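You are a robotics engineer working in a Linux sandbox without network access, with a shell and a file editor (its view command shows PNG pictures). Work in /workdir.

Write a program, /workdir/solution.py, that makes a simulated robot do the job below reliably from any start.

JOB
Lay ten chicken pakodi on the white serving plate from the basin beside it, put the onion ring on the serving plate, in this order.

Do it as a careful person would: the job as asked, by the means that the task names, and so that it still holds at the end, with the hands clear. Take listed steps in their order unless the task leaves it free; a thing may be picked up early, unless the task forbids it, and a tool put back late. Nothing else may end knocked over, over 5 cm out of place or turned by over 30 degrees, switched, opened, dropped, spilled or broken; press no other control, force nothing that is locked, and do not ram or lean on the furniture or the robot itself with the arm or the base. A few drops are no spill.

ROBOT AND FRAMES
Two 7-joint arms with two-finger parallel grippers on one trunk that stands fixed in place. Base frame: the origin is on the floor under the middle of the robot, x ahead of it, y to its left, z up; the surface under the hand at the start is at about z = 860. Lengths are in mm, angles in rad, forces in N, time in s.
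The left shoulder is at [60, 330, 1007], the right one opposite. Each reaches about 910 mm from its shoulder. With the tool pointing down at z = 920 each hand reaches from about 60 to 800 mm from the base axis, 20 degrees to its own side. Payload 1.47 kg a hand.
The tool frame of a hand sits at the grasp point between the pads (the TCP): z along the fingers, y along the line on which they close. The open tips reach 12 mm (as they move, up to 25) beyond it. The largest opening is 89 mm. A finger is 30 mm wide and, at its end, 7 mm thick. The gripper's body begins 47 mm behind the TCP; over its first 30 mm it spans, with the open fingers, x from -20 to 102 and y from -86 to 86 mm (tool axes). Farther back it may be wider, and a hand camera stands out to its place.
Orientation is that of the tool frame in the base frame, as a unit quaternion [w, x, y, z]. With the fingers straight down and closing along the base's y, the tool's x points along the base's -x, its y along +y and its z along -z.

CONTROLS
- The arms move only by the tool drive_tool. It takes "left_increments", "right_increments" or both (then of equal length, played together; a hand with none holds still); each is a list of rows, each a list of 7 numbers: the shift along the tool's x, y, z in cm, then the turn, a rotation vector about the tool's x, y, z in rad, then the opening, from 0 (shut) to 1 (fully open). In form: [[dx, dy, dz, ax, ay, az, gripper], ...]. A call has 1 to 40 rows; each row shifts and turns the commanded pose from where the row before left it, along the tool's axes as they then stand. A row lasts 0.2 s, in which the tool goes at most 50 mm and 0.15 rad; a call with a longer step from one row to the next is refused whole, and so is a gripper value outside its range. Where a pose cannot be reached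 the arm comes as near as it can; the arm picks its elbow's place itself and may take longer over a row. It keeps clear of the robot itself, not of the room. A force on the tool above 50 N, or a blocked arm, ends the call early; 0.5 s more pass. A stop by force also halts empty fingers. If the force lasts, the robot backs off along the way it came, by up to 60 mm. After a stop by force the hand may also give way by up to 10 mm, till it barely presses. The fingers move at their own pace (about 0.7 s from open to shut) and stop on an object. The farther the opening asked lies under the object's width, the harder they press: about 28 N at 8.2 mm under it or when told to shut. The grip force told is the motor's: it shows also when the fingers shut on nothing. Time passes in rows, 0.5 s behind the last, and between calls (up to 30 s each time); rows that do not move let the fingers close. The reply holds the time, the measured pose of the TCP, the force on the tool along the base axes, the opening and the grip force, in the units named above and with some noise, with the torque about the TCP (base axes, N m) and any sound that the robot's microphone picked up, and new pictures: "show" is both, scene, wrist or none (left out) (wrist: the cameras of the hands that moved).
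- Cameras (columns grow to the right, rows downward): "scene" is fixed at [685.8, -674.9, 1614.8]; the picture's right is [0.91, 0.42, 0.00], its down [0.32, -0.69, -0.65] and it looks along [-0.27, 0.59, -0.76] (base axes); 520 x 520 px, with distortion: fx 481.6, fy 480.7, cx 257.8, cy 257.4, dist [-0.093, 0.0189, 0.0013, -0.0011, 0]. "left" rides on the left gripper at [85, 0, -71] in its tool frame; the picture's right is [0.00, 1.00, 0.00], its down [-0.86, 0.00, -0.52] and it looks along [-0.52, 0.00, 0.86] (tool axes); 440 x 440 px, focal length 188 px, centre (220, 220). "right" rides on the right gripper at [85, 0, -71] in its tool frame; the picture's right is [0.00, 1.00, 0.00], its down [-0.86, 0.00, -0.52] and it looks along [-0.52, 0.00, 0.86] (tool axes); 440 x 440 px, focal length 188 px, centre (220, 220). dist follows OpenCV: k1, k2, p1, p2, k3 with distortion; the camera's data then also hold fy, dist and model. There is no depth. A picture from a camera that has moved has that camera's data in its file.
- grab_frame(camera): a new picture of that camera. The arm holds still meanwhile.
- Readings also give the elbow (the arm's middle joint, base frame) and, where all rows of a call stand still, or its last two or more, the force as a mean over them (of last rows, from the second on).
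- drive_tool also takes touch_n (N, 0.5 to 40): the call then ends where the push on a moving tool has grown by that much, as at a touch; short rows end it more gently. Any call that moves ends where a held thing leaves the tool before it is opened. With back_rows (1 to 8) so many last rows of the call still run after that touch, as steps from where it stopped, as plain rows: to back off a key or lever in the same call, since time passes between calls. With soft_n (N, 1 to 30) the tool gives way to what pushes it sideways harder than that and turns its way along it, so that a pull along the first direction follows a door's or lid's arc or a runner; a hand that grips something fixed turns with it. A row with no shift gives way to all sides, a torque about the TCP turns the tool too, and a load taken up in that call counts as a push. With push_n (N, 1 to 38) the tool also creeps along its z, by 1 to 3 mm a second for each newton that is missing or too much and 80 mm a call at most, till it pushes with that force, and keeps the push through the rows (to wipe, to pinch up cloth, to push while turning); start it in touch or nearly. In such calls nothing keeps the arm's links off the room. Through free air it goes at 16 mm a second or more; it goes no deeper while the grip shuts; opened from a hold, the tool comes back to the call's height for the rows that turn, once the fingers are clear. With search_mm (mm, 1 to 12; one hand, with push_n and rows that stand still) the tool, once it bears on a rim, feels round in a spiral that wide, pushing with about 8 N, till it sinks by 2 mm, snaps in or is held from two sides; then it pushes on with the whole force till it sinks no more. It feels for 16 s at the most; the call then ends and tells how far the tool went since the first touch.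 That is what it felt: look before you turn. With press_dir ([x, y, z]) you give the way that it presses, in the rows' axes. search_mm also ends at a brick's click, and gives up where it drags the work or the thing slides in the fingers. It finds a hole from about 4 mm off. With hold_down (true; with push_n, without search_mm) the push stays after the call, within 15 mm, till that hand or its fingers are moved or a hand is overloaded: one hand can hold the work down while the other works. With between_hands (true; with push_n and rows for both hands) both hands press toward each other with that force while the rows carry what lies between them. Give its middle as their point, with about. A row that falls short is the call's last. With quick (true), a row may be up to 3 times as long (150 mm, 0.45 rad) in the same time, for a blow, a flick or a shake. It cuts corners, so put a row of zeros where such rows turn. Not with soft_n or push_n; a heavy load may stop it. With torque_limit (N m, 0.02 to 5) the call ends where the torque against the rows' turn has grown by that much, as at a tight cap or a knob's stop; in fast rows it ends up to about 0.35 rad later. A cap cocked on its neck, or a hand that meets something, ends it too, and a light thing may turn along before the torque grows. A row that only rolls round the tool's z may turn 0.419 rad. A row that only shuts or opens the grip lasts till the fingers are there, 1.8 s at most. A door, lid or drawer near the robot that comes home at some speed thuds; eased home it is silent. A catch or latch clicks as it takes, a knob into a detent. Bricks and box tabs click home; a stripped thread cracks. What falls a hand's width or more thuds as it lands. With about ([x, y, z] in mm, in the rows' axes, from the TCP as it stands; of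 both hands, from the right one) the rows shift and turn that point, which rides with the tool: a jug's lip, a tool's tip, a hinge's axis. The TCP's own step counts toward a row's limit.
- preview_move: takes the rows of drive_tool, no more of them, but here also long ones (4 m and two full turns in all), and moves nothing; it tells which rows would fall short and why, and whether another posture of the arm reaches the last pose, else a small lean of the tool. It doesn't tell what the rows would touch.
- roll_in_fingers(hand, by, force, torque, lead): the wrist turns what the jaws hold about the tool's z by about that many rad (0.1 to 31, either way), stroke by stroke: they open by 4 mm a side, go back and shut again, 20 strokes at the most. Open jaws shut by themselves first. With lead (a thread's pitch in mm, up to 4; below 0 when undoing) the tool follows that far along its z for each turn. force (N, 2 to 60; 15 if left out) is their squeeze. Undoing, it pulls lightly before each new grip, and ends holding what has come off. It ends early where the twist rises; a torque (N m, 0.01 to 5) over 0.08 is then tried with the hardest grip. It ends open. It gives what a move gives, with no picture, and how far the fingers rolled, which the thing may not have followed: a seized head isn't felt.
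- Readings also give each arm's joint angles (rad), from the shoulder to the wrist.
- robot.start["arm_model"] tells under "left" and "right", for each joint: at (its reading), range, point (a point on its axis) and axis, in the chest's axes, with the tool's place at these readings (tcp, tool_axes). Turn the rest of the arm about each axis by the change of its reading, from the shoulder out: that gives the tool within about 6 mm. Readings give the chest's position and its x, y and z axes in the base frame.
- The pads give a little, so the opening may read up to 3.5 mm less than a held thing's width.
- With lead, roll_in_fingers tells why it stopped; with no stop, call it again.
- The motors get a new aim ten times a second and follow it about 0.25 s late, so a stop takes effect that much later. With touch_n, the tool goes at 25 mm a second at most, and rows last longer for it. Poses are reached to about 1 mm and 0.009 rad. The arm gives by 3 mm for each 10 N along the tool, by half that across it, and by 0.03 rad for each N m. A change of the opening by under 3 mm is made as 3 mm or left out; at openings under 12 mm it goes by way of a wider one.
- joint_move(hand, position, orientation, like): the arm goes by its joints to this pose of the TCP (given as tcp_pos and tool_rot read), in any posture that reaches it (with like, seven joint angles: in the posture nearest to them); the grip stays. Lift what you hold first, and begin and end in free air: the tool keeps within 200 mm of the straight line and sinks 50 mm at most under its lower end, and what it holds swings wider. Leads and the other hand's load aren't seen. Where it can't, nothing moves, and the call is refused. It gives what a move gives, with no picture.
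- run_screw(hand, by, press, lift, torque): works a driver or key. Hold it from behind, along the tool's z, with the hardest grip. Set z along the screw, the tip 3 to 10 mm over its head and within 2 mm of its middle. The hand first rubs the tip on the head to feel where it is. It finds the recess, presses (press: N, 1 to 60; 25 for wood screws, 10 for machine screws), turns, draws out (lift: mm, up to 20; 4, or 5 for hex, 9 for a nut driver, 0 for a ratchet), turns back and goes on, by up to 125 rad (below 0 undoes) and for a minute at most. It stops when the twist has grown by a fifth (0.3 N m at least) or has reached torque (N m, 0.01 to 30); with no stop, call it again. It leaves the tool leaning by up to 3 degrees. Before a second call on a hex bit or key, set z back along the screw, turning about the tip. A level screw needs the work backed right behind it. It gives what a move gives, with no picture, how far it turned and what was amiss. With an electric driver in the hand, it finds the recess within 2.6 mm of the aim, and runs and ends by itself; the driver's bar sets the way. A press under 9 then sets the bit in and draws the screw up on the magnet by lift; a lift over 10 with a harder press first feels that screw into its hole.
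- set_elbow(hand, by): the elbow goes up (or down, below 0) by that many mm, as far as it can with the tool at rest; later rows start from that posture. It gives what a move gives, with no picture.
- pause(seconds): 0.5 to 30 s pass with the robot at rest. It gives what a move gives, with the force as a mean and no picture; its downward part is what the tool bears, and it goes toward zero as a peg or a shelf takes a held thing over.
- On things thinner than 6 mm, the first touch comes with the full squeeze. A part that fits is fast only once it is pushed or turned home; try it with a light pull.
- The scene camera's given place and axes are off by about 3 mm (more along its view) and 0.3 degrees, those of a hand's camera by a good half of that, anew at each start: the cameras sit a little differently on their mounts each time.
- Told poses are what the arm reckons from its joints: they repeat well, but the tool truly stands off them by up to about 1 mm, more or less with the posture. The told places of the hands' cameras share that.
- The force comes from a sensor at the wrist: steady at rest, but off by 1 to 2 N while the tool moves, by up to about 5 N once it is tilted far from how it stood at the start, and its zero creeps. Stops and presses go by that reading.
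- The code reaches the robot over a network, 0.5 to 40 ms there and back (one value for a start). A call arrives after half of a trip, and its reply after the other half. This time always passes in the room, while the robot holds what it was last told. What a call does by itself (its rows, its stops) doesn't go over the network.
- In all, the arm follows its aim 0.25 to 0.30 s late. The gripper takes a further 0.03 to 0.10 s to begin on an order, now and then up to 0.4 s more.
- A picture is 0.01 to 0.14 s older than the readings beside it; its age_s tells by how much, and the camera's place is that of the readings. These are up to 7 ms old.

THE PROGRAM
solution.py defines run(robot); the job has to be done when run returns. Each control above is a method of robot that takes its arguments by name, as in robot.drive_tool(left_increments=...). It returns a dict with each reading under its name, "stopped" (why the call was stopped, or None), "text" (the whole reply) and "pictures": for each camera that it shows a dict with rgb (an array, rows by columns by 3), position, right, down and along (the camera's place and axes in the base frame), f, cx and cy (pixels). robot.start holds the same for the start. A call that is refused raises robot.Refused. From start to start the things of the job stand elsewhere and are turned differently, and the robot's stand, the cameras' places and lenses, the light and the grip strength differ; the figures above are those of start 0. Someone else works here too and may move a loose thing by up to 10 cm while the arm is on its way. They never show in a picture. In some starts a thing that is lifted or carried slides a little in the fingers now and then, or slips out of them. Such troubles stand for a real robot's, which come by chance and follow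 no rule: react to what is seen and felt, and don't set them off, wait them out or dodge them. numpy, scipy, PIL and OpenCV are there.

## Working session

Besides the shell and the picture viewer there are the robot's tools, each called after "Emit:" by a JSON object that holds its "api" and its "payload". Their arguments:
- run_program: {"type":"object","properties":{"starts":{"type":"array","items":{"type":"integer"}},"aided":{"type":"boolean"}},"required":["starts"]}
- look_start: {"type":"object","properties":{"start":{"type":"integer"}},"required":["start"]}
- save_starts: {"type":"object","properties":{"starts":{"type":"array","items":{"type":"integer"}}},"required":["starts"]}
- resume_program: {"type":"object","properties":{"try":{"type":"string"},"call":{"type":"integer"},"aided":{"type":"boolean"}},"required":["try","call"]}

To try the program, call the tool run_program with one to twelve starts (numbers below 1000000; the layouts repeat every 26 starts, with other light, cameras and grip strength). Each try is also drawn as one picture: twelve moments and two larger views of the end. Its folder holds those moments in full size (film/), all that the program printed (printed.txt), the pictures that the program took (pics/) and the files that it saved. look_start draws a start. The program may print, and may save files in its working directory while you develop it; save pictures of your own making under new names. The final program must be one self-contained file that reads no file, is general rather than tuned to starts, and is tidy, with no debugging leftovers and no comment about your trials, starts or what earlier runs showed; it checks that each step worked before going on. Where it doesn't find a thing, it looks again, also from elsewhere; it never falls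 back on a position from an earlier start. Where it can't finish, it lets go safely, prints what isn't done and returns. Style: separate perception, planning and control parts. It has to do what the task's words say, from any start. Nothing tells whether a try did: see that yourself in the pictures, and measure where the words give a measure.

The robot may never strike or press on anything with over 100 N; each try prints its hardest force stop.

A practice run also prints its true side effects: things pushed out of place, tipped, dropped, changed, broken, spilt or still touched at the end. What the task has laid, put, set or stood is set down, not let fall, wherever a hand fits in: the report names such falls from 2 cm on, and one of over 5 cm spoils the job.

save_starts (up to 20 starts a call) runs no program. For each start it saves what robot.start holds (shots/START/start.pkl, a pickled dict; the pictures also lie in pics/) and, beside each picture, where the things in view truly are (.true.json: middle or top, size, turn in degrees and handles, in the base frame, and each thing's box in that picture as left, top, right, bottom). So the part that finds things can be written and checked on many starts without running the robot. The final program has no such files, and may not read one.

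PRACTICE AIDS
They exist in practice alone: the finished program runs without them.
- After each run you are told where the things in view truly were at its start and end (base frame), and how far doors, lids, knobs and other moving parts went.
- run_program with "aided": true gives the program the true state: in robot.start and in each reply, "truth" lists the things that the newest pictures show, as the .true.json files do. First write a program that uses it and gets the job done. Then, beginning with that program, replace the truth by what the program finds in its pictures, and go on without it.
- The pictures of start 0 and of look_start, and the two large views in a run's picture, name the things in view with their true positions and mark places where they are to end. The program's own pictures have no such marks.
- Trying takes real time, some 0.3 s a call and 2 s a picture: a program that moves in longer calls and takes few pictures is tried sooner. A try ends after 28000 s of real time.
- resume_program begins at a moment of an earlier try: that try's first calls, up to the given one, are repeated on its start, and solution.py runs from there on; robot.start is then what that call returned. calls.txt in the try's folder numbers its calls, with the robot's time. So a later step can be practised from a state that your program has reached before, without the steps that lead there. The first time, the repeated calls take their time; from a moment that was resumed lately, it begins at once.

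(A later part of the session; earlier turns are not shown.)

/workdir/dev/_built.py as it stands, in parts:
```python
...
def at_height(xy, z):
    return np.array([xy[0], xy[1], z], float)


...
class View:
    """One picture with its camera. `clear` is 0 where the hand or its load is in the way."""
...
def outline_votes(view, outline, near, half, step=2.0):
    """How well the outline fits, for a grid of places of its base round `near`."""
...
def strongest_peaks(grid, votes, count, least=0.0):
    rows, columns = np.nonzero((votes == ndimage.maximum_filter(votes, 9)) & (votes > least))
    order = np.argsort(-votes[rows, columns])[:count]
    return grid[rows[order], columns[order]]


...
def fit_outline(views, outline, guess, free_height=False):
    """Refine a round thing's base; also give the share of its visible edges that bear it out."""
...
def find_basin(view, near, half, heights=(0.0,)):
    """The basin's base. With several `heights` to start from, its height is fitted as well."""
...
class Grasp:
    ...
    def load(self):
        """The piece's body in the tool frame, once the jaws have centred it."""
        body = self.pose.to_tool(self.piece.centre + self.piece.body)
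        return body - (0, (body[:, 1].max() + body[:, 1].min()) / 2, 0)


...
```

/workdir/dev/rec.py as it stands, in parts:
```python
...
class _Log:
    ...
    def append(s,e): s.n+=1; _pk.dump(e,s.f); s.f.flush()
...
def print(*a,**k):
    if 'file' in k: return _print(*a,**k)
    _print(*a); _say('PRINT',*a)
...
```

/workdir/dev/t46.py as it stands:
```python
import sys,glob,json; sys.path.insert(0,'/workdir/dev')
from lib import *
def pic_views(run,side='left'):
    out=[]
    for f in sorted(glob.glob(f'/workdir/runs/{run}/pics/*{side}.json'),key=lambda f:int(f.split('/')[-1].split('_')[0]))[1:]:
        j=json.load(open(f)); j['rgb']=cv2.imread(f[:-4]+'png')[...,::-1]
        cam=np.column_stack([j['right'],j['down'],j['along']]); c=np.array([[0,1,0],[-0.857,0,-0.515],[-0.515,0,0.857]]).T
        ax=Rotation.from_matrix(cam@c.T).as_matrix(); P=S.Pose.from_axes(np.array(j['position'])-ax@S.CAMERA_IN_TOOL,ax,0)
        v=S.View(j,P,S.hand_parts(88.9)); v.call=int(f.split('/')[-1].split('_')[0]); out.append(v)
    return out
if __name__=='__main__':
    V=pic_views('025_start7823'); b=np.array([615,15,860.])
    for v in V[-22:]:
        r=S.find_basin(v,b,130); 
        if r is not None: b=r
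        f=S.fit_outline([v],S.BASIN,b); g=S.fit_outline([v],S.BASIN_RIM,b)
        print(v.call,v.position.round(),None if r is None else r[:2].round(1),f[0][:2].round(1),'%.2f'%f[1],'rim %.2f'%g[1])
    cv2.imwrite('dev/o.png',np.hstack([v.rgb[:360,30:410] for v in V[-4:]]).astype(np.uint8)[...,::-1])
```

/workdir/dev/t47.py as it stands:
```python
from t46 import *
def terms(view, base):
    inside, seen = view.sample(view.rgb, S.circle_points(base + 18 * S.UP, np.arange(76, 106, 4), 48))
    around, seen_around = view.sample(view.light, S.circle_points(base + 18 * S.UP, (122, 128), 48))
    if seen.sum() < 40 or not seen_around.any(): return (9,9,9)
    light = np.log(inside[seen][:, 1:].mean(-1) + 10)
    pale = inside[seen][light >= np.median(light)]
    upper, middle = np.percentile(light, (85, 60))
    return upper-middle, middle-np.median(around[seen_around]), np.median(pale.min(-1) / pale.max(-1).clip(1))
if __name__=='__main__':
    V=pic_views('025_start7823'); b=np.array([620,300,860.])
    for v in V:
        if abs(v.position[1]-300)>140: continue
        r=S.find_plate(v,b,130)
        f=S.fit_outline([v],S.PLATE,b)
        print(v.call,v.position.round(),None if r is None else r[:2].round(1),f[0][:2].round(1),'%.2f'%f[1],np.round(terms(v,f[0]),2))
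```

```bash
cd /workdir/dev && cat > t51.py <<'EOF'
import pickle,numpy as np
R=pickle.load(open('cands.pkl','rb'))
A=np.array([r[3:] for r in R]) # i,x,y,dcam,dplate,dbasin,sup,vote,even,contrast,pale
np.set_printoptions(precision=2,suppress=True,linewidth=160)
def show(n,m):
    print(n,m.sum())
    if m.sum():
        for c,k in (('sup',6),('vote',7),('even',8),('contr',9),('pale',10)): print('   ',c,np.percentile(A[m,k],(0,1,5,50,95,99,100)))
T=A[:,4]<15
show('true, cam within 130',T&(A[:,3]<130)); show('true, farther',T&(A[:,3]>=130))
M=(A[:,4]>=15)&(A[:,4]<120); show('moved?',M)
B=~T&~M&(A[:,5]<120); show('basin',B)
O=~T&~M&~B; show('other',O)
ok=(A[:,6]>0.55)&(A[:,9]>0.25)&(A[:,10]>0.6)
show('basin ok',B&ok); show('other ok',O&ok)
for r in [R[i] for i in np.nonzero((B|O)&ok&(A[:,7]>0.45))[0]][:40]: print(r[:4],np.round(r[4:],2))
EOF
python t51.py
```

```text
true, cam within 130 488
    sup [0.5  0.5  0.53 1.   1.   1.   1.  ]
    vote [0.37 0.41 0.53 0.77 0.83 0.84 0.85]
    even [0.03 0.03 0.04 0.07 0.14 0.2  0.35]
    contr [0.82 0.96 1.03 1.19 1.32 1.35 1.37]
    pale [0.75 0.78 0.81 0.89 0.95 0.96 0.97]
true, farther 234
    sup [0.5  0.5  0.51 0.71 0.83 0.87 0.91]
    vote [0.15 0.15 0.16 0.23 0.34 0.46 0.52]
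    even [0.02 0.02 0.03 0.07 0.24 0.31 0.33]
    contr [0.08 0.16 0.25 0.54 1.14 1.19 1.23]
    pale [0.75 0.78 0.8  0.89 0.95 0.98 0.99]
moved? 191
    sup [0.5  0.5  0.5  0.66 1.   1.   1.  ]
    vote [0.14 0.14 0.16 0.22 0.83 0.84 0.85]
    even [0.02 0.02 0.03 0.11 1.   1.13 1.14]
    contr [-0.5  -0.14  0.13  0.57  1.23  1.31  1.36]
    pale [0.57 0.73 0.81 0.89 0.95 0.96 0.97]
basin 2251
    sup [0.5  0.5  0.51 0.81 1.   1.   1.  ]
    vote [0.12 0.14 0.16 0.25 0.58 0.66 0.73]
    even [0.   0.02 0.12 0.27 0.6  0.77 1.39]
    contr [-0.34 -0.27 -0.17  0.1   1.52  1.8   2.05]
    pale [0.71 0.73 0.75 0.85 0.95 1.   1.  ]
other 230
    sup [0.5  0.5  0.51 0.6  0.81 0.88 0.97]
    vote [0.12 0.12 0.14 0.18 0.72 0.76 0.77]
    even [0.03 0.04 0.06 0.34 0.81 1.01 9.  ]
    contr [-0.43 -0.03  0.11  0.54  1.21  1.3   9.  ]
    pale [0.47 0.49 0.55 0.84 0.94 0.96 9.  ]
basin ok 504
    sup [0.55 0.55 0.56 0.8  0.96 0.97 1.  ]
    vote [0.13 0.15 0.16 0.2  0.26 0.38 0.59]
    even [0.   0.   0.02 0.28 0.63 1.08 1.39]
    contr [0.25 0.26 0.3  1.06 1.79 1.94 2.05]
    pale [0.71 0.76 0.79 0.89 0.99 1.   1.  ]
other ok 124
    sup [0.55 0.55 0.56 0.67 0.84 0.9  0.97]
    vote [0.12 0.13 0.15 0.18 0.73 0.76 0.77]
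    even [0.03 0.04 0.05 0.24 0.72 0.79 9.  ]
    contr [0.26 0.27 0.31 0.71 1.24 1.32 9.  ]
    pale [0.61 0.61 0.65 0.84 0.93 0.96 9.  ]
('020_start107', 436, 'left', 0) [651.59  32.02  41.08 270.24   4.49   0.83   0.5    0.2    0.25   0.81]
('020_start112', 17, 'left', 0) [627.66 302.02  28.17 379.39 283.22   0.82   0.75   0.06   1.32   0.81]
('020_start112', 83, 'left', 0) [627.16 300.75  25.15 380.53 281.97   0.97   0.77   0.05   1.25   0.81]
('020_start112', 88, 'left', 0) [627.5  301.03  36.65 380.09 282.24   0.82   0.72   0.06   1.31   0.8 ]
('020_start112', 118, 'left', 0) [627.35 301.41  31.88 380.   282.62   0.8    0.71   0.08   1.27   0.81]
('020_start112', 146, 'left', 0) [628.29 300.87  25.09 379.56 282.05   0.89   0.74   0.08   1.16   0.8 ]
('020_start112', 150, 'left', 0) [627.51 300.9   36.2  380.17 282.11   0.84   0.73   0.06   1.25   0.8 ]
('020_start112', 178, 'left', 0) [628.14 300.1   34.14 380.13 281.28   0.68   0.7    0.08   1.25   0.81]
('020_start112', 223, 'left', 0) [628.33 300.8   31.1  379.56 281.97   0.72   0.7    0.08   1.23   0.8 ]
('020_start112', 267, 'left', 0) [628.24 299.92  33.09 380.16 281.1    0.64   0.68   0.08   1.22   0.81]
('020_start112', 293, 'left', 0) [629.54 299.83  25.07 379.16 280.96   0.77   0.76   0.06   1.15   0.8 ]
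('020_start112', 297, 'left', 0) [629.06 300.25  37.73 379.31 281.4    0.81   0.71   0.05   1.21   0.8 ]
('020_start112', 336, 'left', 0) [629.65 299.69  25.54 379.16 280.82   0.83   0.76   0.06   1.14   0.8 ]
('020_start112', 341, 'left', 0) [629.68 299.78  36.72 379.09 280.9    0.76   0.72   0.04   1.2    0.8 ]
('020_start112', 380, 'left', 0) [629.68 299.57  24.23 379.21 280.69   0.86   0.76   0.12   1.07   0.8 ]
('020_start112', 384, 'left', 0) [629.79 299.66  37.63 379.06 280.78   0.77   0.72   0.11   1.13   0.8 ]
('020_start112', 423, 'left', 0) [629.63 300.17  24.81 378.89 281.3    0.73   0.72   0.13   1.02   0.8 ]
('020_start112', 427, 'left', 0) [629.29 299.71  36.79 379.43 280.85   0.7    0.69   0.12   1.08   0.8 ]
('020_start112', 460, 'left', 0) [628.99 300.83  25.33 379.01 281.98   0.81   0.73   0.12   1.01   0.8 ]
('020_start112', 464, 'left', 0) [629.03 300.95  37.78 378.92 282.09   0.79   0.72   0.12   1.08   0.79]
('020_start112', 468, 'left', 0) [626.75 301.46  43.49 380.45 282.7    0.8    0.55   0.08   1.18   0.8 ]
('020_start112', 472, 'left', 0) [626.7  301.27  64.84 380.61 282.51   0.9    0.52   0.06   1.21   0.8 ]
('025_start7807', 259, 'left', 0) [580.73 -23.07  44.93 278.59   7.62   0.98   0.59   0.29   0.26   0.84]
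('025_start7807', 358, 'left', 0) [580.69 -23.33  45.76 278.85   7.42   0.96   0.57   0.27   0.27   0.86]
('025_start7807', 401, 'left', 0) [580.78 -23.5   45.96 279.02   7.23   0.98   0.58   0.25   0.27   0.87]
('025_start7807', 444, 'left', 0) [579.32 -23.01  44.7  278.6    8.5    1.     0.57   0.24   0.25   0.87]
```

```bash
cd /workdir/dev && cat > t52.py <<'EOF'
from t47 import *
import os
ims=[]
for run in [r for r in sorted(os.listdir('/workdir/runs')) if r[:3] in('020','021','025','018','019','016')]:
    fs=sorted(glob.glob(f'/workdir/runs/{run}/pics/*scene.json'),key=lambda f:int(f.split('/')[-1].split('_')[0]))
    out=[]
    for f in fs[1:3]+fs[-1:]*(len(fs)>4):
        j=json.load(open(f)); j['rgb']=cv2.imread(f[:-4]+'png')[...,::-1]; v=S.View(j)
        grid,votes=S.outline_votes(v,S.PLATE,S.at_height(S.WORK_MIDDLE,860),S.WORK_HALF)
        o=[]
        for i,peak in enumerate(S.strongest_peaks(grid,votes,3)):
            b,sup=S.fit_outline([v],S.PLATE,peak)
            k=np.argmin(np.linalg.norm(grid-peak,axis=-1))
            t=terms(v,b)
            if i==0 or (sup>0.55 and t[1]>0.5): o.append(f"{b[:2].round()} s{sup:.2f} v{votes.ravel()[k]:.2f} {np.round(t,2)}")
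        out.append(f.split('/')[-1][:3]+' '+' ; '.join(o))
        if run=='020_start112' : ims.append(j['rgb'][...,::-1])
    print(run,' || '.join(out[:1]+out[2:]))
cv2.imwrite('o.png',np.hstack(ims))
EOF
python t52.py
```

```text
016_start26 003 [619. 198.] s0.81 v0.74 [0.06 1.34 0.81] ; [931. 429.] s1.00 v0.49 [0.26 1.2  0.8 ]
016_start28 003 [624. 307.] s1.00 v0.87 [0.04 1.18 0.84]
016_start30 003 [623. 193.] s0.88 v0.73 [0.04 1.35 0.88]
016_start32 003 [669. 407.] s1.00 v0.87 [0.09 1.08 0.97]
016_start33 003 [590. 248.] s1.00 v0.87 [0.03 1.14 0.92]
016_start34 003 [623. 304.] s0.99 v0.85 [0.03 0.92 0.84] ; [921. 456.] s1.00 v0.47 [0.26 0.53 0.78]
016_start35 003 [629. 349.] s0.90 v0.75 [0.09 1.06 0.88]
016_start37 003 [622. 250.] s1.00 v0.88 [0.06 1.3  0.86] ; [939. 160.] s0.70 v0.24 [0.52 0.74 0.86]
016_start38 003 [636. 402.] s0.86 v0.75 [0.08 1.42 0.9 ] ; [926. 608.] s1.00 v0.49 [0.24 1.   0.92]
016_start39 003 [624. 352.] s0.85 v0.77 [0.03 1.34 0.83] ; [927. 570.] s1.00 v0.41 [0.16 1.02 0.8 ]
018_start40 003 [622. 354.] s0.99 v0.84 [0.05 1.07 0.92]
018_start41 003 [616. 260.] s1.00 v0.88 [0.04 0.98 0.93] ; [929. 414.] s1.00 v0.34 [0.28 0.7  0.88]
018_start43 003 [666. 302.] s1.00 v0.88 [0.03 1.19 0.93]
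018_start44 003 [620. 299.] s0.81 v0.74 [0.02 1.28 0.82] ; [918. 513.] s1.00 v0.30 [0.14 0.86 0.82]
018_start45 003 [618. 399.] s1.00 v0.88 [0.09 1.11 0.9 ] ; [931. 563.] s1.00 v0.39 [0.47 0.62 0.88] || 464 [616. 401.] s1.00 v0.87 [0.09 0.9  0.84] ; [931. 563.] s1.00 v0.39 [0.46 0.67 0.89]
018_start46 003 [696. 412.] s1.00 v0.90 [0.02 1.22 0.96]
018_start47 003 [624. 397.] s1.00 v0.89 [0.05 1.29 0.83]
018_start49 003 [621. 297.] s0.86 v0.79 [0.02 1.3  0.91] ; [931. 520.] s1.00 v0.73 [0.12 0.93 0.94]
019_start46 003 [696. 412.] s1.00 v0.90 [0.02 1.22 0.96]
019_start48 003 [632. 327.] s1.00 v0.88 [0.04 1.25 0.9 ]
019_start50 003 [673. 398.] s0.81 v0.75 [0.02 1.32 0.79]
019_start51 003 [634. 356.] s1.00 v0.85 [0.11 1.23 0.88] ; [861. 268.] s0.56 v0.31 [0.14 0.55 0.77]
019_start52 003 [614. 210.] s1.00 v0.90 [0.08 1.25 0.9 ]
019_start53 003 [666. 200.] s0.85 v0.76 [0.03 1.3  0.92] ; [969. 413.] s1.00 v0.32 [0.16 1.01 0.9 ]
020_start104 003 [618. 205.] s1.00 v0.90 [0.04 1.25 0.97]
020_start107 003 [621. 301.] s1.00 v0.86 [0.04 1.19 0.91]
020_start109 003 [632. 409.] s0.85 v0.76 [0.02 1.31 0.93]
020_start112 003 [934. 526.] s0.98 v0.82 [0.21 1.01 0.81] ; [630. 294.] s0.78 v0.73 [0.04 1.31 0.82] ; [952. 300.] s0.60 v0.31 [0.19 0.81 0.82]
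020_start114 003 [690. 193.] s0.90 v0.74 [0.05 1.35 0.83] ; [963. 402.] s1.00 v0.29 [0.24 0.63 0.85] ; [979. 178.] s0.85 v0.29 [0.17 0.66 0.89]
020_start117 003 [618. 346.] s1.00 v0.88 [0.04 1.28 0.92]
020_start120 003 [954. 542.] s0.97 v0.73 [0.2  0.79 0.85] ; [630. 304.] s0.79 v0.72 [0.06 1.34 0.83]
020_start123 003 [617. 379.] s0.77 v0.72 [0.05 1.3  0.93]
020_start126 003 [634. 321.] s1.00 v0.87 [0.1  1.37 0.83] ; [911. 510.] s1.00 v0.37 [0.4  0.79 0.82]
020_start129 003 [638. 351.] s0.89 v0.78 [0.06 1.26 0.96] ; [926. 566.] s1.00 v0.41 [0.28 1.02 0.97]
021_start5201 003 [676. 207.] s1.00 v0.89 [0.03 1.21 0.9 ]
021_start5202 003 [623. 306.] s0.85 v0.76 [0.05 1.29 0.95] ; [919. 517.] s1.00 v0.30 [0.2  0.79 0.95]
021_start5206 003 [672. 417.] s0.68 v0.64 [0.09 1.44 0.97]
021_start5207 003 [590. 247.] s0.89 v0.79 [0.02 1.32 0.94]
021_start5211 003 [622. 250.] s0.92 v0.80 [0.02 1.31 0.94] ; [922. 463.] s1.00 v0.26 [0.15 0.82 0.94]
021_start5214 003 [616. 352.] s0.99 v0.85 [0.05 1.24 0.89]
021_start5217 003 [661. 295.] s1.00 v0.84 [0.  1.2 1. ]
021_start5220 003 [682. 407.] s1.00 v0.88 [0.05 1.21 0.96]
021_start5221 003 [621. 405.] s0.97 v0.84 [0.02 1.2  0.87]
021_start5224 003 [667. 408.] s1.00 v0.88 [0.05 1.15 0.87] ; [974. 578.] s1.00 v0.51 [0.35 0.54 0.84]
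025_start7800 003 [613. 207.] s1.00 v0.89 [0.05 1.31 0.89]
025_start7804 003 [622. 198.] s0.88 v0.71 [0.06 1.3  0.97] ; [922. 417.] s1.00 v0.31 [0.2  0.99 0.96]
025_start7806 003 [664. 403.] s1.00 v0.89 [0.07 1.16 0.82]
025_start7807 003 [595. 255.] s0.83 v0.74 [0.02 1.28 0.87]
025_start7809 003 [626. 335.] s0.82 v0.75 [0.02 1.26 0.87]
025_start7812 003 [648. 413.] s1.00 v0.89 [0.03 1.2  0.93]
025_start7815 003 [624. 269.] s0.62 v0.62 [0.04 1.32 0.87]
025_start7818 003 [624. 294.] s0.80 v0.73 [0.02 1.29 0.95] ; [922. 521.] s1.00 v0.27 [0.09 0.94 0.95]
025_start7823 003 [617. 305.] s0.74 v0.68 [0.11 1.48 0.88] ; [920. 530.] s0.97 v0.29 [0.32 1.13 0.87] || 220 [617. 304.] s0.76 v0.66 [0.19 1.27 0.87] ; [920. 529.] s0.97 v0.29 [0.32 1.12 0.88]
```

```bash
cd /workdir/dev && cat > t53.py <<'EOF'
from t47 import *
import os
from multiprocessing import Pool
cv2.setNumThreads(1)
def scene(run,k=1):
    f=sorted(glob.glob(f'/workdir/runs/{run}/pics/*scene.json'),key=lambda f:int(f.split('/')[-1].split('_')[0]))[k]
    j=json.load(open(f)); j['rgb']=cv2.imread(f[:-4]+'png')[...,::-1]; return S.View(j)
def cands(v,near,half):
    start=S.at_height(near,860)
    grid,votes=S.outline_votes(v,S.BASIN,start,half); rv=S.outline_votes(v,S.BASIN_RIM,start,half)[1]
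    tot=votes+0.3*rv
    for i,peak in enumerate(S.strongest_peaks(grid,tot,3)):
        base,sup=S.fit_outline([v],S.BASIN,peak)
        k=np.argmin(np.linalg.norm(grid-peak,axis=-1))
        yield i,base,sup,S.fit_outline([v],S.BASIN_RIM,base)[1],tot.ravel()[k],rv.ravel()[k]
def work(run):
    sv=scene(run); b=S.find_basin(sv,S.WORK_MIDDLE,S.WORK_HALF)
    rows=[(run,0,'scene',i,*base[:2],0,np.linalg.norm(base-b),*r) for i,base,*r in cands(sv,S.WORK_MIDDLE,S.WORK_HALF)]
    for side in ('left','right'):
      for v in pic_views(run,side)[::3]:
        if v.position[2]<1055: continue
        rows+=[(run,v.call,side,i,*base[:2],np.linalg.norm(base[:2]-v.position[:2]),np.linalg.norm(base-b),*r) for i,base,*r in cands(v,v.position,170)]
    return rows
if __name__=='__main__':
    runs=[r for r in sorted(os.listdir('/workdir/runs')) if r[:3] in('020','021','025','019','018')]
    with Pool(2) as P: R=sum(P.map(work,runs),[])
    pickle.dump(R,open('bcands.pkl','wb')); print(len(R))
EOF
time python t53.py; cat > t54.py <<'EOF'
import pickle,numpy as np
R=pickle.load(open('bcands.pkl','rb'))
A=np.array([r[3:] for r in R]) # i,x,y,dcam,dbasin,sup,rim,vote,rimvote
sc=np.array([r[2]=='scene' for r in R])
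np.set_printoptions(precision=2,suppress=True,linewidth=160)
def show(n,m):
    print(n,m.sum())
    if m.sum():
        for c,k in (('sup',5),('rim',6),('vote',7),('rimvote',8)): print('   ',c,np.percentile(A[m,k],(0,1,5,50,95,99,100)))
acc=(A[:,5]>0.5)|((A[:,5]>0.12)&(A[:,6]>0.68))
show('scene true',sc&(A[:,4]<5)&(A[:,0]==0)); show('scene false',sc&(A[:,4]>25)); show('scene false accepted',sc&(A[:,4]>25)&acc)
show('hand first, near',~sc&(A[:,0]==0)&(A[:,4]<40)&(A[:,3]<70))
show('hand false',~sc&(A[:,4]>140)); show('hand false acc',~sc&(A[:,4]>140)&acc)
show('hand others near acc',~sc&(A[:,0]>0)&(A[:,4]<140)&(A[:,4]>40)&acc)
for i in np.nonzero(~sc&(A[:,0]==0)&(A[:,4]<40)&(A[:,3]<70)&~acc)[0][:20]: print(R[i][:4],A[i,1:])
EOF
python t54.py
```

```text
6297
scene true 43
    sup [0.26 0.27 0.29 0.55 0.74 0.83 0.85]
    rim [0.81 0.82 0.82 1.   1.   1.   1.  ]
    vote [0.35 0.36 0.38 0.72 0.89 0.91 0.92]
    rimvote [0.55 0.56 0.58 0.83 0.9  0.91 0.91]
scene false 85
    sup [0.01 0.02 0.03 0.07 0.2  0.28 0.32]
    rim [0.09 0.12 0.14 0.33 0.56 0.68 0.76]
    vote [0.11 0.11 0.12 0.14 0.17 0.19 0.2 ]
    rimvote [-0.04  0.04  0.14  0.24  0.31  0.4   0.4 ]
scene false accepted 1
    sup [0.14 0.14 0.14 0.14 0.14 0.14 0.14]
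    rim [0.76 0.76 0.76 0.76 0.76 0.76 0.76]
    vote [0.14 0.14 0.14 0.14 0.14 0.14 0.14]
    rimvote [0.24 0.24 0.24 0.24 0.24 0.24 0.24]
hand first, near 1281
    sup [0.2  0.28 0.36 0.55 0.86 0.91 0.95]
    rim [0.   0.   0.   0.82 0.97 1.   1.  ]
    vote [0.11 0.14 0.19 0.32 0.42 0.58 0.65]
    rimvote [0.03 0.07 0.1  0.19 0.29 0.43 0.54]
hand false 2780
    sup [0.04 0.06 0.08 0.15 0.28 0.33 0.4 ]
    rim [0.   0.   0.   0.5  0.74 0.82 0.94]
    vote [0.05 0.05 0.06 0.07 0.12 0.15 0.2 ]
    rimvote [-0.11 -0.07 -0.03  0.1   0.14  0.16  0.18]
hand false acc 281
    sup [0.12 0.13 0.13 0.19 0.27 0.31 0.34]
    rim [0.68 0.68 0.69 0.73 0.84 0.86 0.94]
    vote [0.06 0.06 0.06 0.07 0.09 0.11 0.2 ]
    rimvote [0.   0.04 0.08 0.12 0.15 0.18 0.18]
hand others near acc 11
    sup [0.13 0.13 0.13 0.17 0.21 0.23 0.23]
    rim [0.69 0.69 0.69 0.72 0.83 0.84 0.85]
    vote [0.06 0.06 0.06 0.07 0.07 0.07 0.07]
    rimvote [0.06 0.06 0.07 0.11 0.13 0.13 0.13]
('018_start44', 7, 'left', 0) [572.25  29.19   2.65   2.95   0.32   0.54   0.53   0.4 ]
('018_start44', 28, 'left', 0) [572.37  29.53  37.59   3.2    0.42   0.     0.35   0.17]
('018_start44', 113, 'left', 0) [571.91  29.21  38.11   2.64   0.44   0.     0.34   0.15]
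('018_start44', 142, 'left', 0) [571.77  29.56  38.09   2.7    0.44   0.     0.34   0.15]
('018_start44', 276, 'left', 0) [571.3   33.39  37.91   5.61   0.42   0.     0.33   0.16]
('018_start44', 381, 'left', 0) [570.68  32.54  37.53   4.63   0.45   0.     0.34   0.19]
('018_start44', 408, 'left', 0) [570.72  33.35  38.34   5.42   0.49   0.     0.36   0.15]
('018_start44', 435, 'left', 0) [570.77  33.06  38.17   5.15   0.49   0.     0.37   0.14]
('018_start45', 28, 'left', 0) [597.38 110.01  41.28   5.77   0.45   0.66   0.2    0.12]
('018_start45', 183, 'left', 0) [590.99 117.01  41.24   5.56   0.47   0.     0.19   0.12]
('018_start45', 259, 'left', 0) [591.5  117.18  41.68   5.12   0.45   0.     0.19   0.18]
('018_start45', 430, 'left', 0) [577.   125.13  41.07  21.56   0.49   0.     0.16   0.19]
('018_start45', 461, 'left', 0) [576.98 125.61  41.51  21.8    0.43   0.     0.14   0.19]
('018_start46', 28, 'left', 0) [682.41 120.11  41.46  13.87   0.48   0.64   0.28   0.07]
('018_start46', 90, 'left', 0) [682.18 119.5   44.51  14.33   0.48   0.65   0.29   0.07]
('018_start46', 177, 'left', 0) [682.37 119.98  45.18  13.96   0.49   0.62   0.28   0.11]
('018_start46', 209, 'left', 0) [682.63 119.72  44.95  13.83   0.5    0.62   0.3    0.08]
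('018_start46', 405, 'left', 0) [681.98 120.21  43.94  14.23   0.5    0.63   0.26   0.06]
('018_start47', 143, 'left', 0) [639.55 121.87  42.29   7.28   0.49   0.     0.24   0.13]
('018_start47', 177, 'left', 0) [639.61 121.83  42.09   7.21   0.5    0.     0.24   0.13]
real	3m23.828s
user	5m55.248s
sys	0m3.942s
```

```bash
cd /workdir/dev && cat >> t54.py <<'EOF'
print('=====')
m=~sc&(A[:,0]==0)&(A[:,4]<40)&(A[:,3]<25); show('first, over',m); print('not acc',(m&~acc).sum())
for i in np.nonzero(m&(~acc|(A[:,7]<0.2)|(A[:,5]<0.33)))[0][:50]: print(R[i][:4],A[i,1:])
print('false with vote>0.12')
for i in np.nonzero(~sc&(A[:,4]>140)&acc&(A[:,7]>0.105))[0][:50]: print(R[i][:4],A[i,1:])
EOF
python t54.py | sed -n '/=====/,$p'
```

```text
=====
first, over 368
    sup [0.24 0.28 0.34 0.46 0.85 0.88 0.95]
    rim [0.   0.59 0.71 0.82 0.97 1.   1.  ]
    vote [0.11 0.12 0.17 0.31 0.55 0.63 0.65]
    rimvote [0.05 0.07 0.09 0.16 0.42 0.49 0.54]
not acc 6
('018_start44', 7, 'left', 0) [572.25  29.19   2.65   2.95   0.32   0.54   0.53   0.4 ]
('018_start45', 424, 'left', 0) [578.29 125.02   1.15  20.37   0.45   0.94   0.18   0.23]
('018_start45', 455, 'left', 0) [578.23 125.17   1.09  20.49   0.42   0.91   0.15   0.23]
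('018_start46', 7, 'left', 0) [685.73 121.84   8.2   10.14   0.33   0.72   0.42   0.28]
('018_start46', 203, 'left', 0) [683.08 121.03   4.8   12.9    0.39   0.73   0.15   0.07]
('018_start46', 399, 'left', 0) [682.5  120.77   4.08  13.54   0.38   0.79   0.17   0.05]
('018_start46', 570, 'left', 0) [678.67 123.7    4.35  16.59   0.36   0.82   0.18   0.06]
('018_start46', 697, 'left', 0) [678.8  123.31   3.18  16.51   0.37   0.91   0.18   0.19]
('018_start46', 724, 'left', 0) [677.66 123.69   4.78  17.6    0.4    0.91   0.18   0.1 ]
('018_start47', 21, 'left', 0) [640.52 120.47   0.93   5.58   0.42   0.72   0.2    0.14]
('018_start47', 256, 'left', 0) [644.39 121.31   2.28   5.17   0.4    0.72   0.17   0.1 ]
('018_start47', 359, 'left', 0) [645.2  114.94   5.56   1.68   0.45   0.82   0.18   0.13]
('018_start47', 387, 'left', 0) [643.98 114.3    2.84   1.86   0.41   0.84   0.16   0.09]
('019_start46', 113, 'left', 0) [684.45 123.35   4.46  10.93   0.4    0.79   0.2    0.09]
('019_start46', 217, 'left', 0) [684.97 123.89   3.49  10.33   0.42   0.75   0.14   0.09]
('019_start46', 290, 'left', 0) [684.28 123.27   3.46  11.12   0.38   0.76   0.19   0.06]
('019_start46', 318, 'left', 0) [685.33 122.7    1.5   10.24   0.38   0.75   0.19   0.07]
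('019_start46', 393, 'left', 0) [685.79 122.63   2.36   9.82   0.41   0.82   0.18   0.08]
('019_start46', 589, 'left', 0) [685.96 122.14   4.94   9.82   0.39   0.82   0.16   0.13]
('019_start46', 615, 'left', 0) [686.66 122.36   2.63   9.09   0.4    0.84   0.14   0.09]
('019_start52', 7, 'left', 0) [619.26 -84.88  15.09   8.41   0.24   0.74   0.39   0.37]
('019_start52', 21, 'left', 0) [615.3  -87.92   3.68  12.88   0.33   0.82   0.24   0.2 ]
('019_start52', 253, 'left', 0) [615.3  -87.02   5.24  12.11   0.26   0.88   0.19   0.24]
('019_start52', 331, 'left', 0) [615.19 -86.8    4.7   11.99   0.27   0.88   0.2    0.25]
('019_start52', 693, 'left', 0) [617.39 -88.31   0.84  12.29   0.41   0.72   0.18   0.21]
('020_start109', 387, 'left', 0) [627.56 128.56   1.95   1.87   0.32   0.94   0.26   0.17]
('020_start117', 7, 'left', 0) [653.29  81.36   9.67   9.9    0.41   0.6    0.5    0.35]
('020_start117', 408, 'left', 0) [651.71  86.36   3.88  13.03   0.39   0.81   0.19   0.14]
('020_start120', 7, 'left', 0) [620.47   8.87   4.48   6.07   0.33   0.76   0.45   0.44]
('020_start123', 413, 'left', 0) [599.68 112.1    2.32  12.37   0.41   0.94   0.18   0.23]
('020_start123', 440, 'left', 0) [599.12 112.38   1.91  12.5    0.39   0.94   0.15   0.22]
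('020_start129', 7, 'left', 0) [649.41  64.71   3.31   3.44   0.34   0.66   0.5    0.37]
('020_start129', 166, 'left', 0) [648.5   66.1    2.51   4.75   0.4    0.72   0.19   0.11]
('020_start129', 472, 'left', 0) [645.79  70.18   2.4    9.3    0.37   0.94   0.17   0.18]
('021_start5202', 7, 'left', 0) [636.36  23.02   6.47   5.95   0.25   0.53   0.49   0.42]
('021_start5206', 365, 'left', 0) [630.95 112.1   12.95  11.59   0.41   0.88   0.2    0.13]
('021_start5206', 467, 'left', 0) [629.25 111.82   3.1   11.41   0.39   0.91   0.2    0.22]
('021_start5217', 7, 'left', 0) [603.76   9.28   1.38   2.36   0.38   0.68   0.48   0.31]
('021_start5217', 137, 'left', 0) [605.08   9.75   2.08   3.57   0.32   0.78   0.23   0.14]
('021_start5217', 246, 'left', 0) [604.58  11.28   3.     4.5    0.38   0.79   0.19   0.13]
('021_start5217', 302, 'left', 0) [603.99  11.21   1.52   4.19   0.36   0.78   0.19   0.12]
('021_start5217', 425, 'left', 0) [597.14  19.51   2.18  13.34   0.39   0.78   0.2    0.12]
('021_start5217', 452, 'left', 0) [597.33  19.02   2.06  12.81   0.38   0.78   0.17   0.14]
('021_start5217', 482, 'left', 0) [596.33  19.22   2.76  13.43   0.33   0.82   0.21   0.12]
('021_start5221', 7, 'left', 0) [642.2  117.88   4.89   5.17   0.29   0.86   0.43   0.43]
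('025_start7800', 278, 'left', 0) [623.27 -82.13   1.74   5.12   0.39   0.75   0.19   0.13]
('025_start7800', 306, 'left', 0) [622.93 -82.36   0.88   5.15   0.36   0.79   0.18   0.13]
('025_start7800', 333, 'left', 0) [623.12 -81.68   0.54   4.66   0.36   0.73   0.18   0.11]
('025_start7800', 408, 'left', 0) [622.71 -81.58   1.19   4.36   0.34   0.72   0.17   0.08]
('025_start7800', 436, 'left', 0) [622.69 -81.77   1.56   4.51   0.32   0.85   0.18   0.09]
false with vote>0.12
('018_start49', 387, 'left', 0) [619.68 299.73  22.13 289.65   0.25   0.69   0.11   0.  ]
('019_start48', 558, 'left', 0) [627.75 328.27  55.91 316.45   0.34   0.7    0.11   0.01]
('019_start52', 388, 'left', 0) [613.37 198.51  67.43 275.57   0.13   0.81   0.16   0.02]
('020_start114', 641, 'right', 0) [687.26 204.05  35.39 292.98   0.22   0.74   0.2    0.05]
('025_start7804', 354, 'left', 1) [678.87  79.98 177.63 207.67   0.25   0.7    0.11   0.14]
```

```bash
cd /workdir/dev && cat src/3a_reach.py src/4_control.py src/4b_skills.py; grep -n "has_moved\|find_dish\|find_basin\|find_plate" src/*.py
```

```text
# ----------------------------------------------------------------------------
# Planning
# ----------------------------------------------------------------------------


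def heading(side, position):
    return heading_of(np.asarray(position)[..., :2] - SHOULDER[side][:2])


def span(side, position):
    return np.linalg.norm(position[:2] - SHOULDER[side][:2])


def reach_left(side, position, axes):
    """How much farther the wrist could stretch; below zero the pose is out of reach."""
    fingers = axes[..., 2]
    arm = position - WRIST_BEHIND * fingers - SHOULDER[side]
    along = (arm * fingers).sum(-1)
    across = np.linalg.norm(arm - along[..., None] * fingers, axis=-1)
    return WRIST_REACH - np.hypot(along, across - WRIST_ASIDE)


def in_reach(side, pose):
    return reach_left(side, pose.position, pose.axes) >= 0


def leaned_into_reach(side, pose):
    """The pose with its fingers leaned away from the shoulder as far as the reach demands."""
    away = direction(heading(side, pose.position))
    for _ in range(40):
        if in_reach(side, pose):
            break
        pose = replace(pose, lean=pose.lean + 0.03 * away)
    return pose


def viewing_pose(side, camera, twist=0.0):
    """A pose that puts the hand's camera at `camera`, with what lies below it in clear sight."""
    yaw = heading(side, camera) + twist
    lean = 0.2 * direction(yaw)
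    pose = Pose(camera - tool_axes(yaw, lean) @ CAMERA_IN_TOOL, yaw, lean)
    return leaned_into_reach(side, pose)


# ----------------------------------------------------------------------------
# Control
# ----------------------------------------------------------------------------


class Trouble(Exception):
    """The job cannot go on."""


class Arm:
    """One arm. It keeps track of the commanded pose, from which all rows are counted."""

    ROW_SHIFT, ROW_TURN, MAX_ROWS = 42.0, 0.14, 40

    def __init__(self, robot, side):
        self.robot, self.side = robot, side
        self.reading = robot.start
        self.opening = FULL_OPENING
        self.mount_error = np.zeros(3)
        self.load = self.last_carried_at = None
        model = robot.start["arm_model"][side]
        self.senses = np.sign(np.array(model["axis"])[:, 2])
        twist = model["at"][6] * self.senses[6]
        self.pose = self.measured(heading(side, robot.start[side + "_tcp_pos"]) + twist)

    def measured(self, near_yaw):
        w, x, y, z = self.reading[self.side + "_tool_rot"]
        axes = Rotation.from_quat([x, y, z, w]).as_matrix()
        return Pose.from_axes(self.reading[self.side + "_tcp_pos"], axes, near_yaw)

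    @property
    def width(self):
        return self.reading[self.side + "_width"]

    @property
    def holding(self):
        return self.load is not None

    def stopped_by(self, cause):
        return cause in (self.reading["stopped"] or "")

    def steps(self, waypoints, row_shift):
        poses, start = [], self.pose
        for end in waypoints:
            turn = abs(end.yaw - start.yaw) + np.linalg.norm(end.lean - start.lean)
            count = int(np.ceil(max(np.linalg.norm(end.position - start.position) / row_shift,
                                    turn / self.ROW_TURN, 1e-6)))
            poses += [start.towards(end, (i + 1) / count) for i in range(count)]
            start = end
        return poses

    def row(self, start, end):
        turn = Rotation.from_matrix(start.axes.T @ end.axes).as_rotvec()
        return [*(start.to_tool(end.position) / 10).tolist(), *turn.tolist(), self.opening / FULL_OPENING]

    def drive(self, poses, **options):
        """Play one call's rows; tell whether the hand arrived at the last pose."""
        rows = [self.row(start, end) for start, end in zip([self.pose] + poses, poses)]
        self.reading = self.robot.drive_tool(**{self.side + "_increments": rows}, **options)
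        if self.holding:
            self.last_carried_at = np.array(self.reading[self.side + "_tcp_pos"])
        if self.width < 10.0 or self.stopped_by("left the tool"):
            self.load = None
        goal = poses[-1]
        nearest = min(poses, key=lambda pose: np.linalg.norm(pose.position - self.reading[self.side + "_tcp_pos"]))
        actual = self.measured(nearest.yaw)
        turn = Rotation.from_matrix(goal.axes.T @ actual.axes).magnitude()
        arrived = (not self.reading["stopped"] and turn < 0.05
                   and np.linalg.norm(actual.position - goal.position) < 5.0)
        self.pose = goal.towards(self.measured(goal.yaw), 0.35) if arrived else actual
        return arrived

    def move(self, *waypoints, opening=None, row_shift=ROW_SHIFT, **options):
        """Go through the waypoints on straight lines; tell whether the hand arrived."""
        if opening is not None:
            self.opening = float(np.clip(opening, 0.0, FULL_OPENING))
        poses = self.steps(waypoints, row_shift)
        return all(self.drive(poses[i:i + self.MAX_ROWS], **options)
                   for i in range(0, len(poses), self.MAX_ROWS))

    def set_opening(self, opening):
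        """Move the fingers; tell whether the hand stayed in place."""
        return self.move(self.pose, opening=opening)

    def travel(self, goal, opening=None):
        """Go to `goal` over the top of the dishes."""
        above = [leaned_into_reach(self.side, replace(pose, position=at_height(pose.position, TRAVEL_Z)))
                 if pose.position[2] < TRAVEL_Z else pose for pose in (self.pose, goal)]
        return self.move(*above, goal, opening=opening)

    def ease_posture(self):
        """Over many moves the upper arm rolls and the shoulder nears its stop; undo that. The hand is empty."""
        if abs(self.reading[self.side + "_joint angles"][2]) < MAX_ARM_ROLL:
            return
        facing = heading(self.side, self.pose.position)
        high = Pose(at_height(SHOULDER[self.side][:2] + 450.0 * direction(facing), FREE_Z), facing, np.zeros(2))
        upright = [float(facing * self.senses[0]), 0.0, 0.0, 1.8, 0.0, 1.8, 0.0]
        if self.travel(high):
            with suppress(self.robot.Refused):
                self.reading = self.robot.joint_move(hand=self.side, position=high.position.tolist(),
                                                     orientation=self.reading[self.side + "_tool_rot"], like=upright)
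                self.pose = self.measured(facing)

    def look(self):
        picture = self.robot.grab_frame(camera=self.side)["pictures"][self.side]
        parts = hand_parts(self.width) + ([self.load] if self.holding else [])
        return View(picture, self.measured(self.pose.yaw), parts, self.mount_error)


def shoulder_aside(arm, here, across):
    """Move the hand in a small circle round `here`, so that a piece it rests against makes room."""
    circle = [here.shifted(across @ step) for step in ((0, 4), (3, 0), (0, -4), (-3, 0), (0, 0))]
    arm.move(*circle, row_shift=2.5, touch_n=6.0)


def enter(arm, pose):
    """Slide the fingers in from the pose's approach, feeling their way; tell how far short they stop."""
    def lack():
        return -pose.to_tool(arm.pose.position)[2]

    if arm.move(pose.backed(32.0), touch_n=3.0):
        arm.move(pose, row_shift=2.5, touch_n=3.5)
        for _ in range(2):
            if DEEP_ENOUGH < lack() < 18.0:
                here = pose.backed(lack() + 0.5)
                shoulder_aside(arm, here, pose.axes[:, :2])
                arm.move(here, pose, row_shift=2.0, touch_n=3.5)
    return max(lack(), 0.0)


def withdraw(arm, distance):
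    """Back out along the fingers."""
    arm.move(leaned_into_reach(arm.side, arm.pose.backed(max(distance, 0.0))), row_shift=14.0)


def take(arm, grasp):
    """Grip the piece and lift it; tell whether it was gripped. The hand is at the grasp's approach.

    A grip that pushes the hand away has the piece too far out, and is given up like one of the wrong width.
    """
    lack = enter(arm, grasp.pose)
    if lack < DEEP_ENOUGH:
        if arm.set_opening(0.0) and 0.55 * grasp.width < arm.width < grasp.width + 6.0:
            arm.load = grasp.load
        else:
            arm.set_opening(grasp.opening)
    gripped = arm.holding
    withdraw(arm, APPROACH - lack)
    return gripped


def rake(arm, plan):
    """Draw a piece into the open. The hand is at the rake's approach."""
    lack = enter(arm, plan.pose)
    if lack < max(plan.hooked - 4.0, DEEP_ENOUGH):
        arm.move(*(pose.backed(lack) for pose in plan.path), row_shift=3.0, touch_n=3.0)
        arm.move(arm.pose.towards(plan.pose, 0.1))
    withdraw(arm, APPROACH - lack)


def set_down(arm, place, highest):
    """Lower the load and let go once it rests, at most `highest` over the dish; tell whether it did."""
    pose, lowest = place.pose, place.pose.shifted(-14.0 * UP)

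    def height():
        return arm.pose.position[2] - pose.position[2]

    if arm.move(pose.shifted((18.0 + place.perch) * UP), row_shift=4.0, touch_n=1.5):
        arm.move(lowest, row_shift=1.0, touch_n=1.5)
    for _ in range(2):
        if arm.holding and 5.0 < height() < 24.0:
            here = pose.shifted((height() + 0.5) * UP)
            shoulder_aside(arm, here, turn_about_up(pose.yaw)[:, :2])
            if arm.holding:
                arm.move(here, lowest, row_shift=1.0, touch_n=1.5)
    rests = arm.holding and height() < (highest if arm.stopped_by("force") else -10.0)
    if rests:
        arm.set_opening(arm.width + RELEASE)
        arm.load = None
    withdraw(arm, APPROACH)
    return rests


src/2a_round.py:150:def find_basin(view, near, half, heights=(0.0,)):
src/2a_round.py:177:def find_plate(view, near, half):
src/2a_round.py:186:def find_dish(view, dish, half):
src/2a_round.py:187:    return (find_basin if dish.outline is BASIN else find_plate)(view, dish.base, half)
src/2a_round.py:190:def has_moved(view, dish):
src/5_job.py:63:            return Dish.basin(self.seek("basin", find_basin))
src/5_job.py:64:        return Dish.plate(self.seek("serving plate", find_plate))
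src/5_job.py:72:                base = find_basin(view, self.basin.base, 130.0, (-4.0, 0.0, 4.0))
src/5_job.py:87:                    base, aimed_at = find_dish(view, dish, 130.0), dish.base
src/5_job.py:91:                elif has_moved(view, dish):
src/5_job.py:228:            if plan and self.attempt(plan, lambda view: not has_moved(view, world.plate)):
src/5_job.py:246:            elif not has_moved(arm.look(), dish):
```

```bash
cd /workdir/dev && cat src/2b_pile.py; cat edit.py build.sh
```

```text
def crust_features(view, centre):
    """Per pixel: redness above that of the dish round `centre`, and fine texture."""
    soft = blur(view.rgb, 0.7)
    redness = np.log((soft[..., 0] + 6) / (soft[..., 1:].mean(-1) + 6))
    values, seen = view.sample(redness, circle_points(centre + 10 * UP, np.arange(10, 100, 4), 60))
    light = np.log(view.rgb[..., 0] + 12)
    return np.dstack([redness - (np.percentile(values[seen], 15) if seen.any() else 0.0),
                      blur(light, 0.6) - blur(light, 2.5), light]).astype(np.float32)


def fill_holes(mask):
    holes, _ = ndimage.label(~mask)
    return mask | (np.bincount(holes.ravel())[holes] < 80)


def crust_mask(features, allowed):
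    """Where there is pakodi. The threshold rises where smooth steel mirrors something red."""
    redness, texture = features[..., 0], features[..., 1]
    smooth = (blur(texture ** 2, 1.5) < 0.028 ** 2) & (redness < 0.48)
    background = blur(redness * smooth, 5.0) / (blur(smooth, 5.0) + 0.005)
    mask = (redness > np.maximum(0.26, background + 0.14)) & allowed
    return ndimage.binary_opening(fill_holes(mask), iterations=2)


def sweep_heights(views, features, rays, mask, levels):
    """For each ray of the first view: the level at which the other views agree with it best."""
    def points_at(z):
        return views[0].position + rays * (z - views[0].position[2])

    def texture(values):
        return values[..., 1] / np.sqrt(blur(values[..., 1] ** 2, 2.0) + 0.03 ** 2)

    pattern = texture(views[0].sample(features[0], points_at(levels[0]))[0])
    scores = []
    for z in levels:
        matches, off_crust = [], 0.0
        for view, feature in zip(views[1:], features[1:]):
            values, seen = view.sample(feature, points_at(z))
            matches.append(masked_blur(pattern * texture(values) * seen, mask, 2.2))
            off_crust = off_crust + seen * np.clip((0.3 - values[..., 0]) / 0.2, 0.0, 1.0)
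        scores.append(np.mean(matches, 0) - 0.5 * masked_blur(off_crust, mask, 1.0))
    scores = ndimage.gaussian_filter1d(np.array(scores), 0.8, axis=0, mode="nearest")
    heights, trust = levels[scores.argmax(0)], np.clip(scores.max(0), 0.02, 1.0) ** 2 * mask
    for _ in range(3):
        trend = masked_blur(heights, trust, 3.0)
        heights = np.where(abs(heights - trend) > 5.0, trend, heights)
    return np.clip(masked_blur(heights, trust + 0.01 * mask, 1.0), levels[0], levels[-1])


def split_hills(relief, mask, prominence):
    """Label the hills of `relief`; one that stands out by less than `prominence` joins its neighbour."""
    width, values = relief.shape[1], relief.ravel().tolist()
    parent = {}

    def root(cell):
        while parent[cell] != cell:
            parent[cell] = parent[parent[cell]]
            cell = parent[cell]
        return cell

    cells = np.flatnonzero(mask)
    for cell in cells[np.argsort(-relief.ravel()[cells])].tolist():
        higher = [other for other in (cell - 1, cell + 1, cell - width, cell + width) if other in parent]
        parent[cell] = root(max(higher, key=values.__getitem__)) if higher else cell
        for other in higher:
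            low, high = sorted((root(cell), root(other)), key=values.__getitem__)
            if values[low] - values[cell] < prominence:
                parent[low] = high
    labels = np.zeros(relief.size, int)
    labels[cells] = np.unique([root(cell) for cell in cells.tolist()], return_inverse=True)[1] + 1
    return labels.reshape(relief.shape)


def lumps(views, features, grid, mask, floor):
    """Split what `mask` marks on the first view's `grid` into pieces; the other views give their heights."""
    if not mask.any():
        return []
    eye = views[0].position
    rays = (grid - eye) / (grid[..., 2:] - eye[2])
    heights = sweep_heights(views, features, rays, mask, floor + np.arange(0.5, 66.0, 1.5))
    points = eye + rays * (heights - eye[2])[..., None]
    light = views[0].sample(features[0], grid)[0][..., 2]
    relief = 0.8 * (heights - floor) + ndimage.distance_transform_edt(mask) + 18 * light
    labels = split_hills(masked_blur(relief, mask, 2.5), mask, 5.0)
    surfaces = [points[labels == label] for label in range(1, labels.max() + 1)]
    return [Piece.from_surface(surface, floor) for surface in surfaces
            if len(surface) > SMALLEST_PIECE and np.percentile(surface[:, 2], 75) > floor + 9.0]


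def find_pieces(views, dish):
    """The pakodi in a dish."""
    features = [crust_features(view, dish.base) for view in views]
    grid = level_grid(dish.base, dish.pile_radius + 18, dish.floor + 20, 1.0)
    values, seen = views[0].sample(features[0], grid)
    mask = crust_mask(values, seen & dish.shows_inside(views[0].position, grid))
    return lumps(views, features, grid, mask, dish.floor)


def roughness_features(view, plate):
    """As crust_features, with roughness for redness: the counter is as red as the pakodi, but smoother."""
    redness, _, light = np.moveaxis(crust_features(view, plate.base), -1, 0)
    red = ndimage.binary_erosion(fill_holes(redness > 0.36), iterations=2) * view.clear
    texture = red * (masked_blur(light, red, 0.6) - masked_blur(light, red, 2.5))
    roughness = 5.0 * np.sqrt(masked_blur(texture ** 2, red, 1.5)) * ndimage.binary_dilation(red, iterations=2)
    return np.dstack([roughness, texture, light]).astype(np.float32)


def find_strays(views, centre, basin, plate, lost_at):
    """Pakodi round `centre` that lie on the plate's border, or on the counter near the plate or near `lost_at`."""
    for view in views:
        view.hide(basin.body)
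    features = [roughness_features(view, plate) for view in views]
    grid = level_grid(centre, 160.0, COUNTER_Z + 20.0, 1.0)
    values, seen = views[0].sample(features[0], grid)
    mask = ndimage.binary_opening(fill_holes((blur(values[..., 0], 2.0) > 0.25) & seen), iterations=6)
    zones = ((plate.base, plate.radius + 50.0), ((basin.base + plate.base) / 2, 150.0), (lost_at, 100.0))
    return [piece for piece in lumps(views, features, grid, ndimage.binary_erosion(mask), COUNTER_Z)
            if not plate.holds(piece) and len(piece.surface) < LARGEST_PIECE
            and any(np.linalg.norm((piece.centre - middle)[:2]) < radius for middle, radius in zones)]


def still_there(view, pieces, dish):
    """Whether the view shows crust wherever it shows the places at which the pieces were found."""
    redness = crust_features(view, dish.base)[..., 0]
    samples = [view.sample(redness, piece.surface[None]) for piece in pieces]
    return all(np.mean(values[seen] > 0.26) > 0.6 for values, seen in samples if seen.mean() > 0.3)


def sub(p,*pairs):
    p='/workdir/dev/'+p; s=open(p).read()
    for a,b in pairs:
        assert s.count(a)==1,(p,s.count(a),a); s=s.replace(a,b)
    open(p,'w').write(s)
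def between(p,a,b,new):
    p='/workdir/dev/'+p; s=open(p).read(); i=s.index(a); j=s.index(b,i) if b else len(s)
    open(p,'w').write(s[:i]+new+s[j:])
cd /workdir; cat dev/src/*.py dev/rec.py $1 > solution.py; python -c "import ast;ast.parse(open('solution.py').read())"
```

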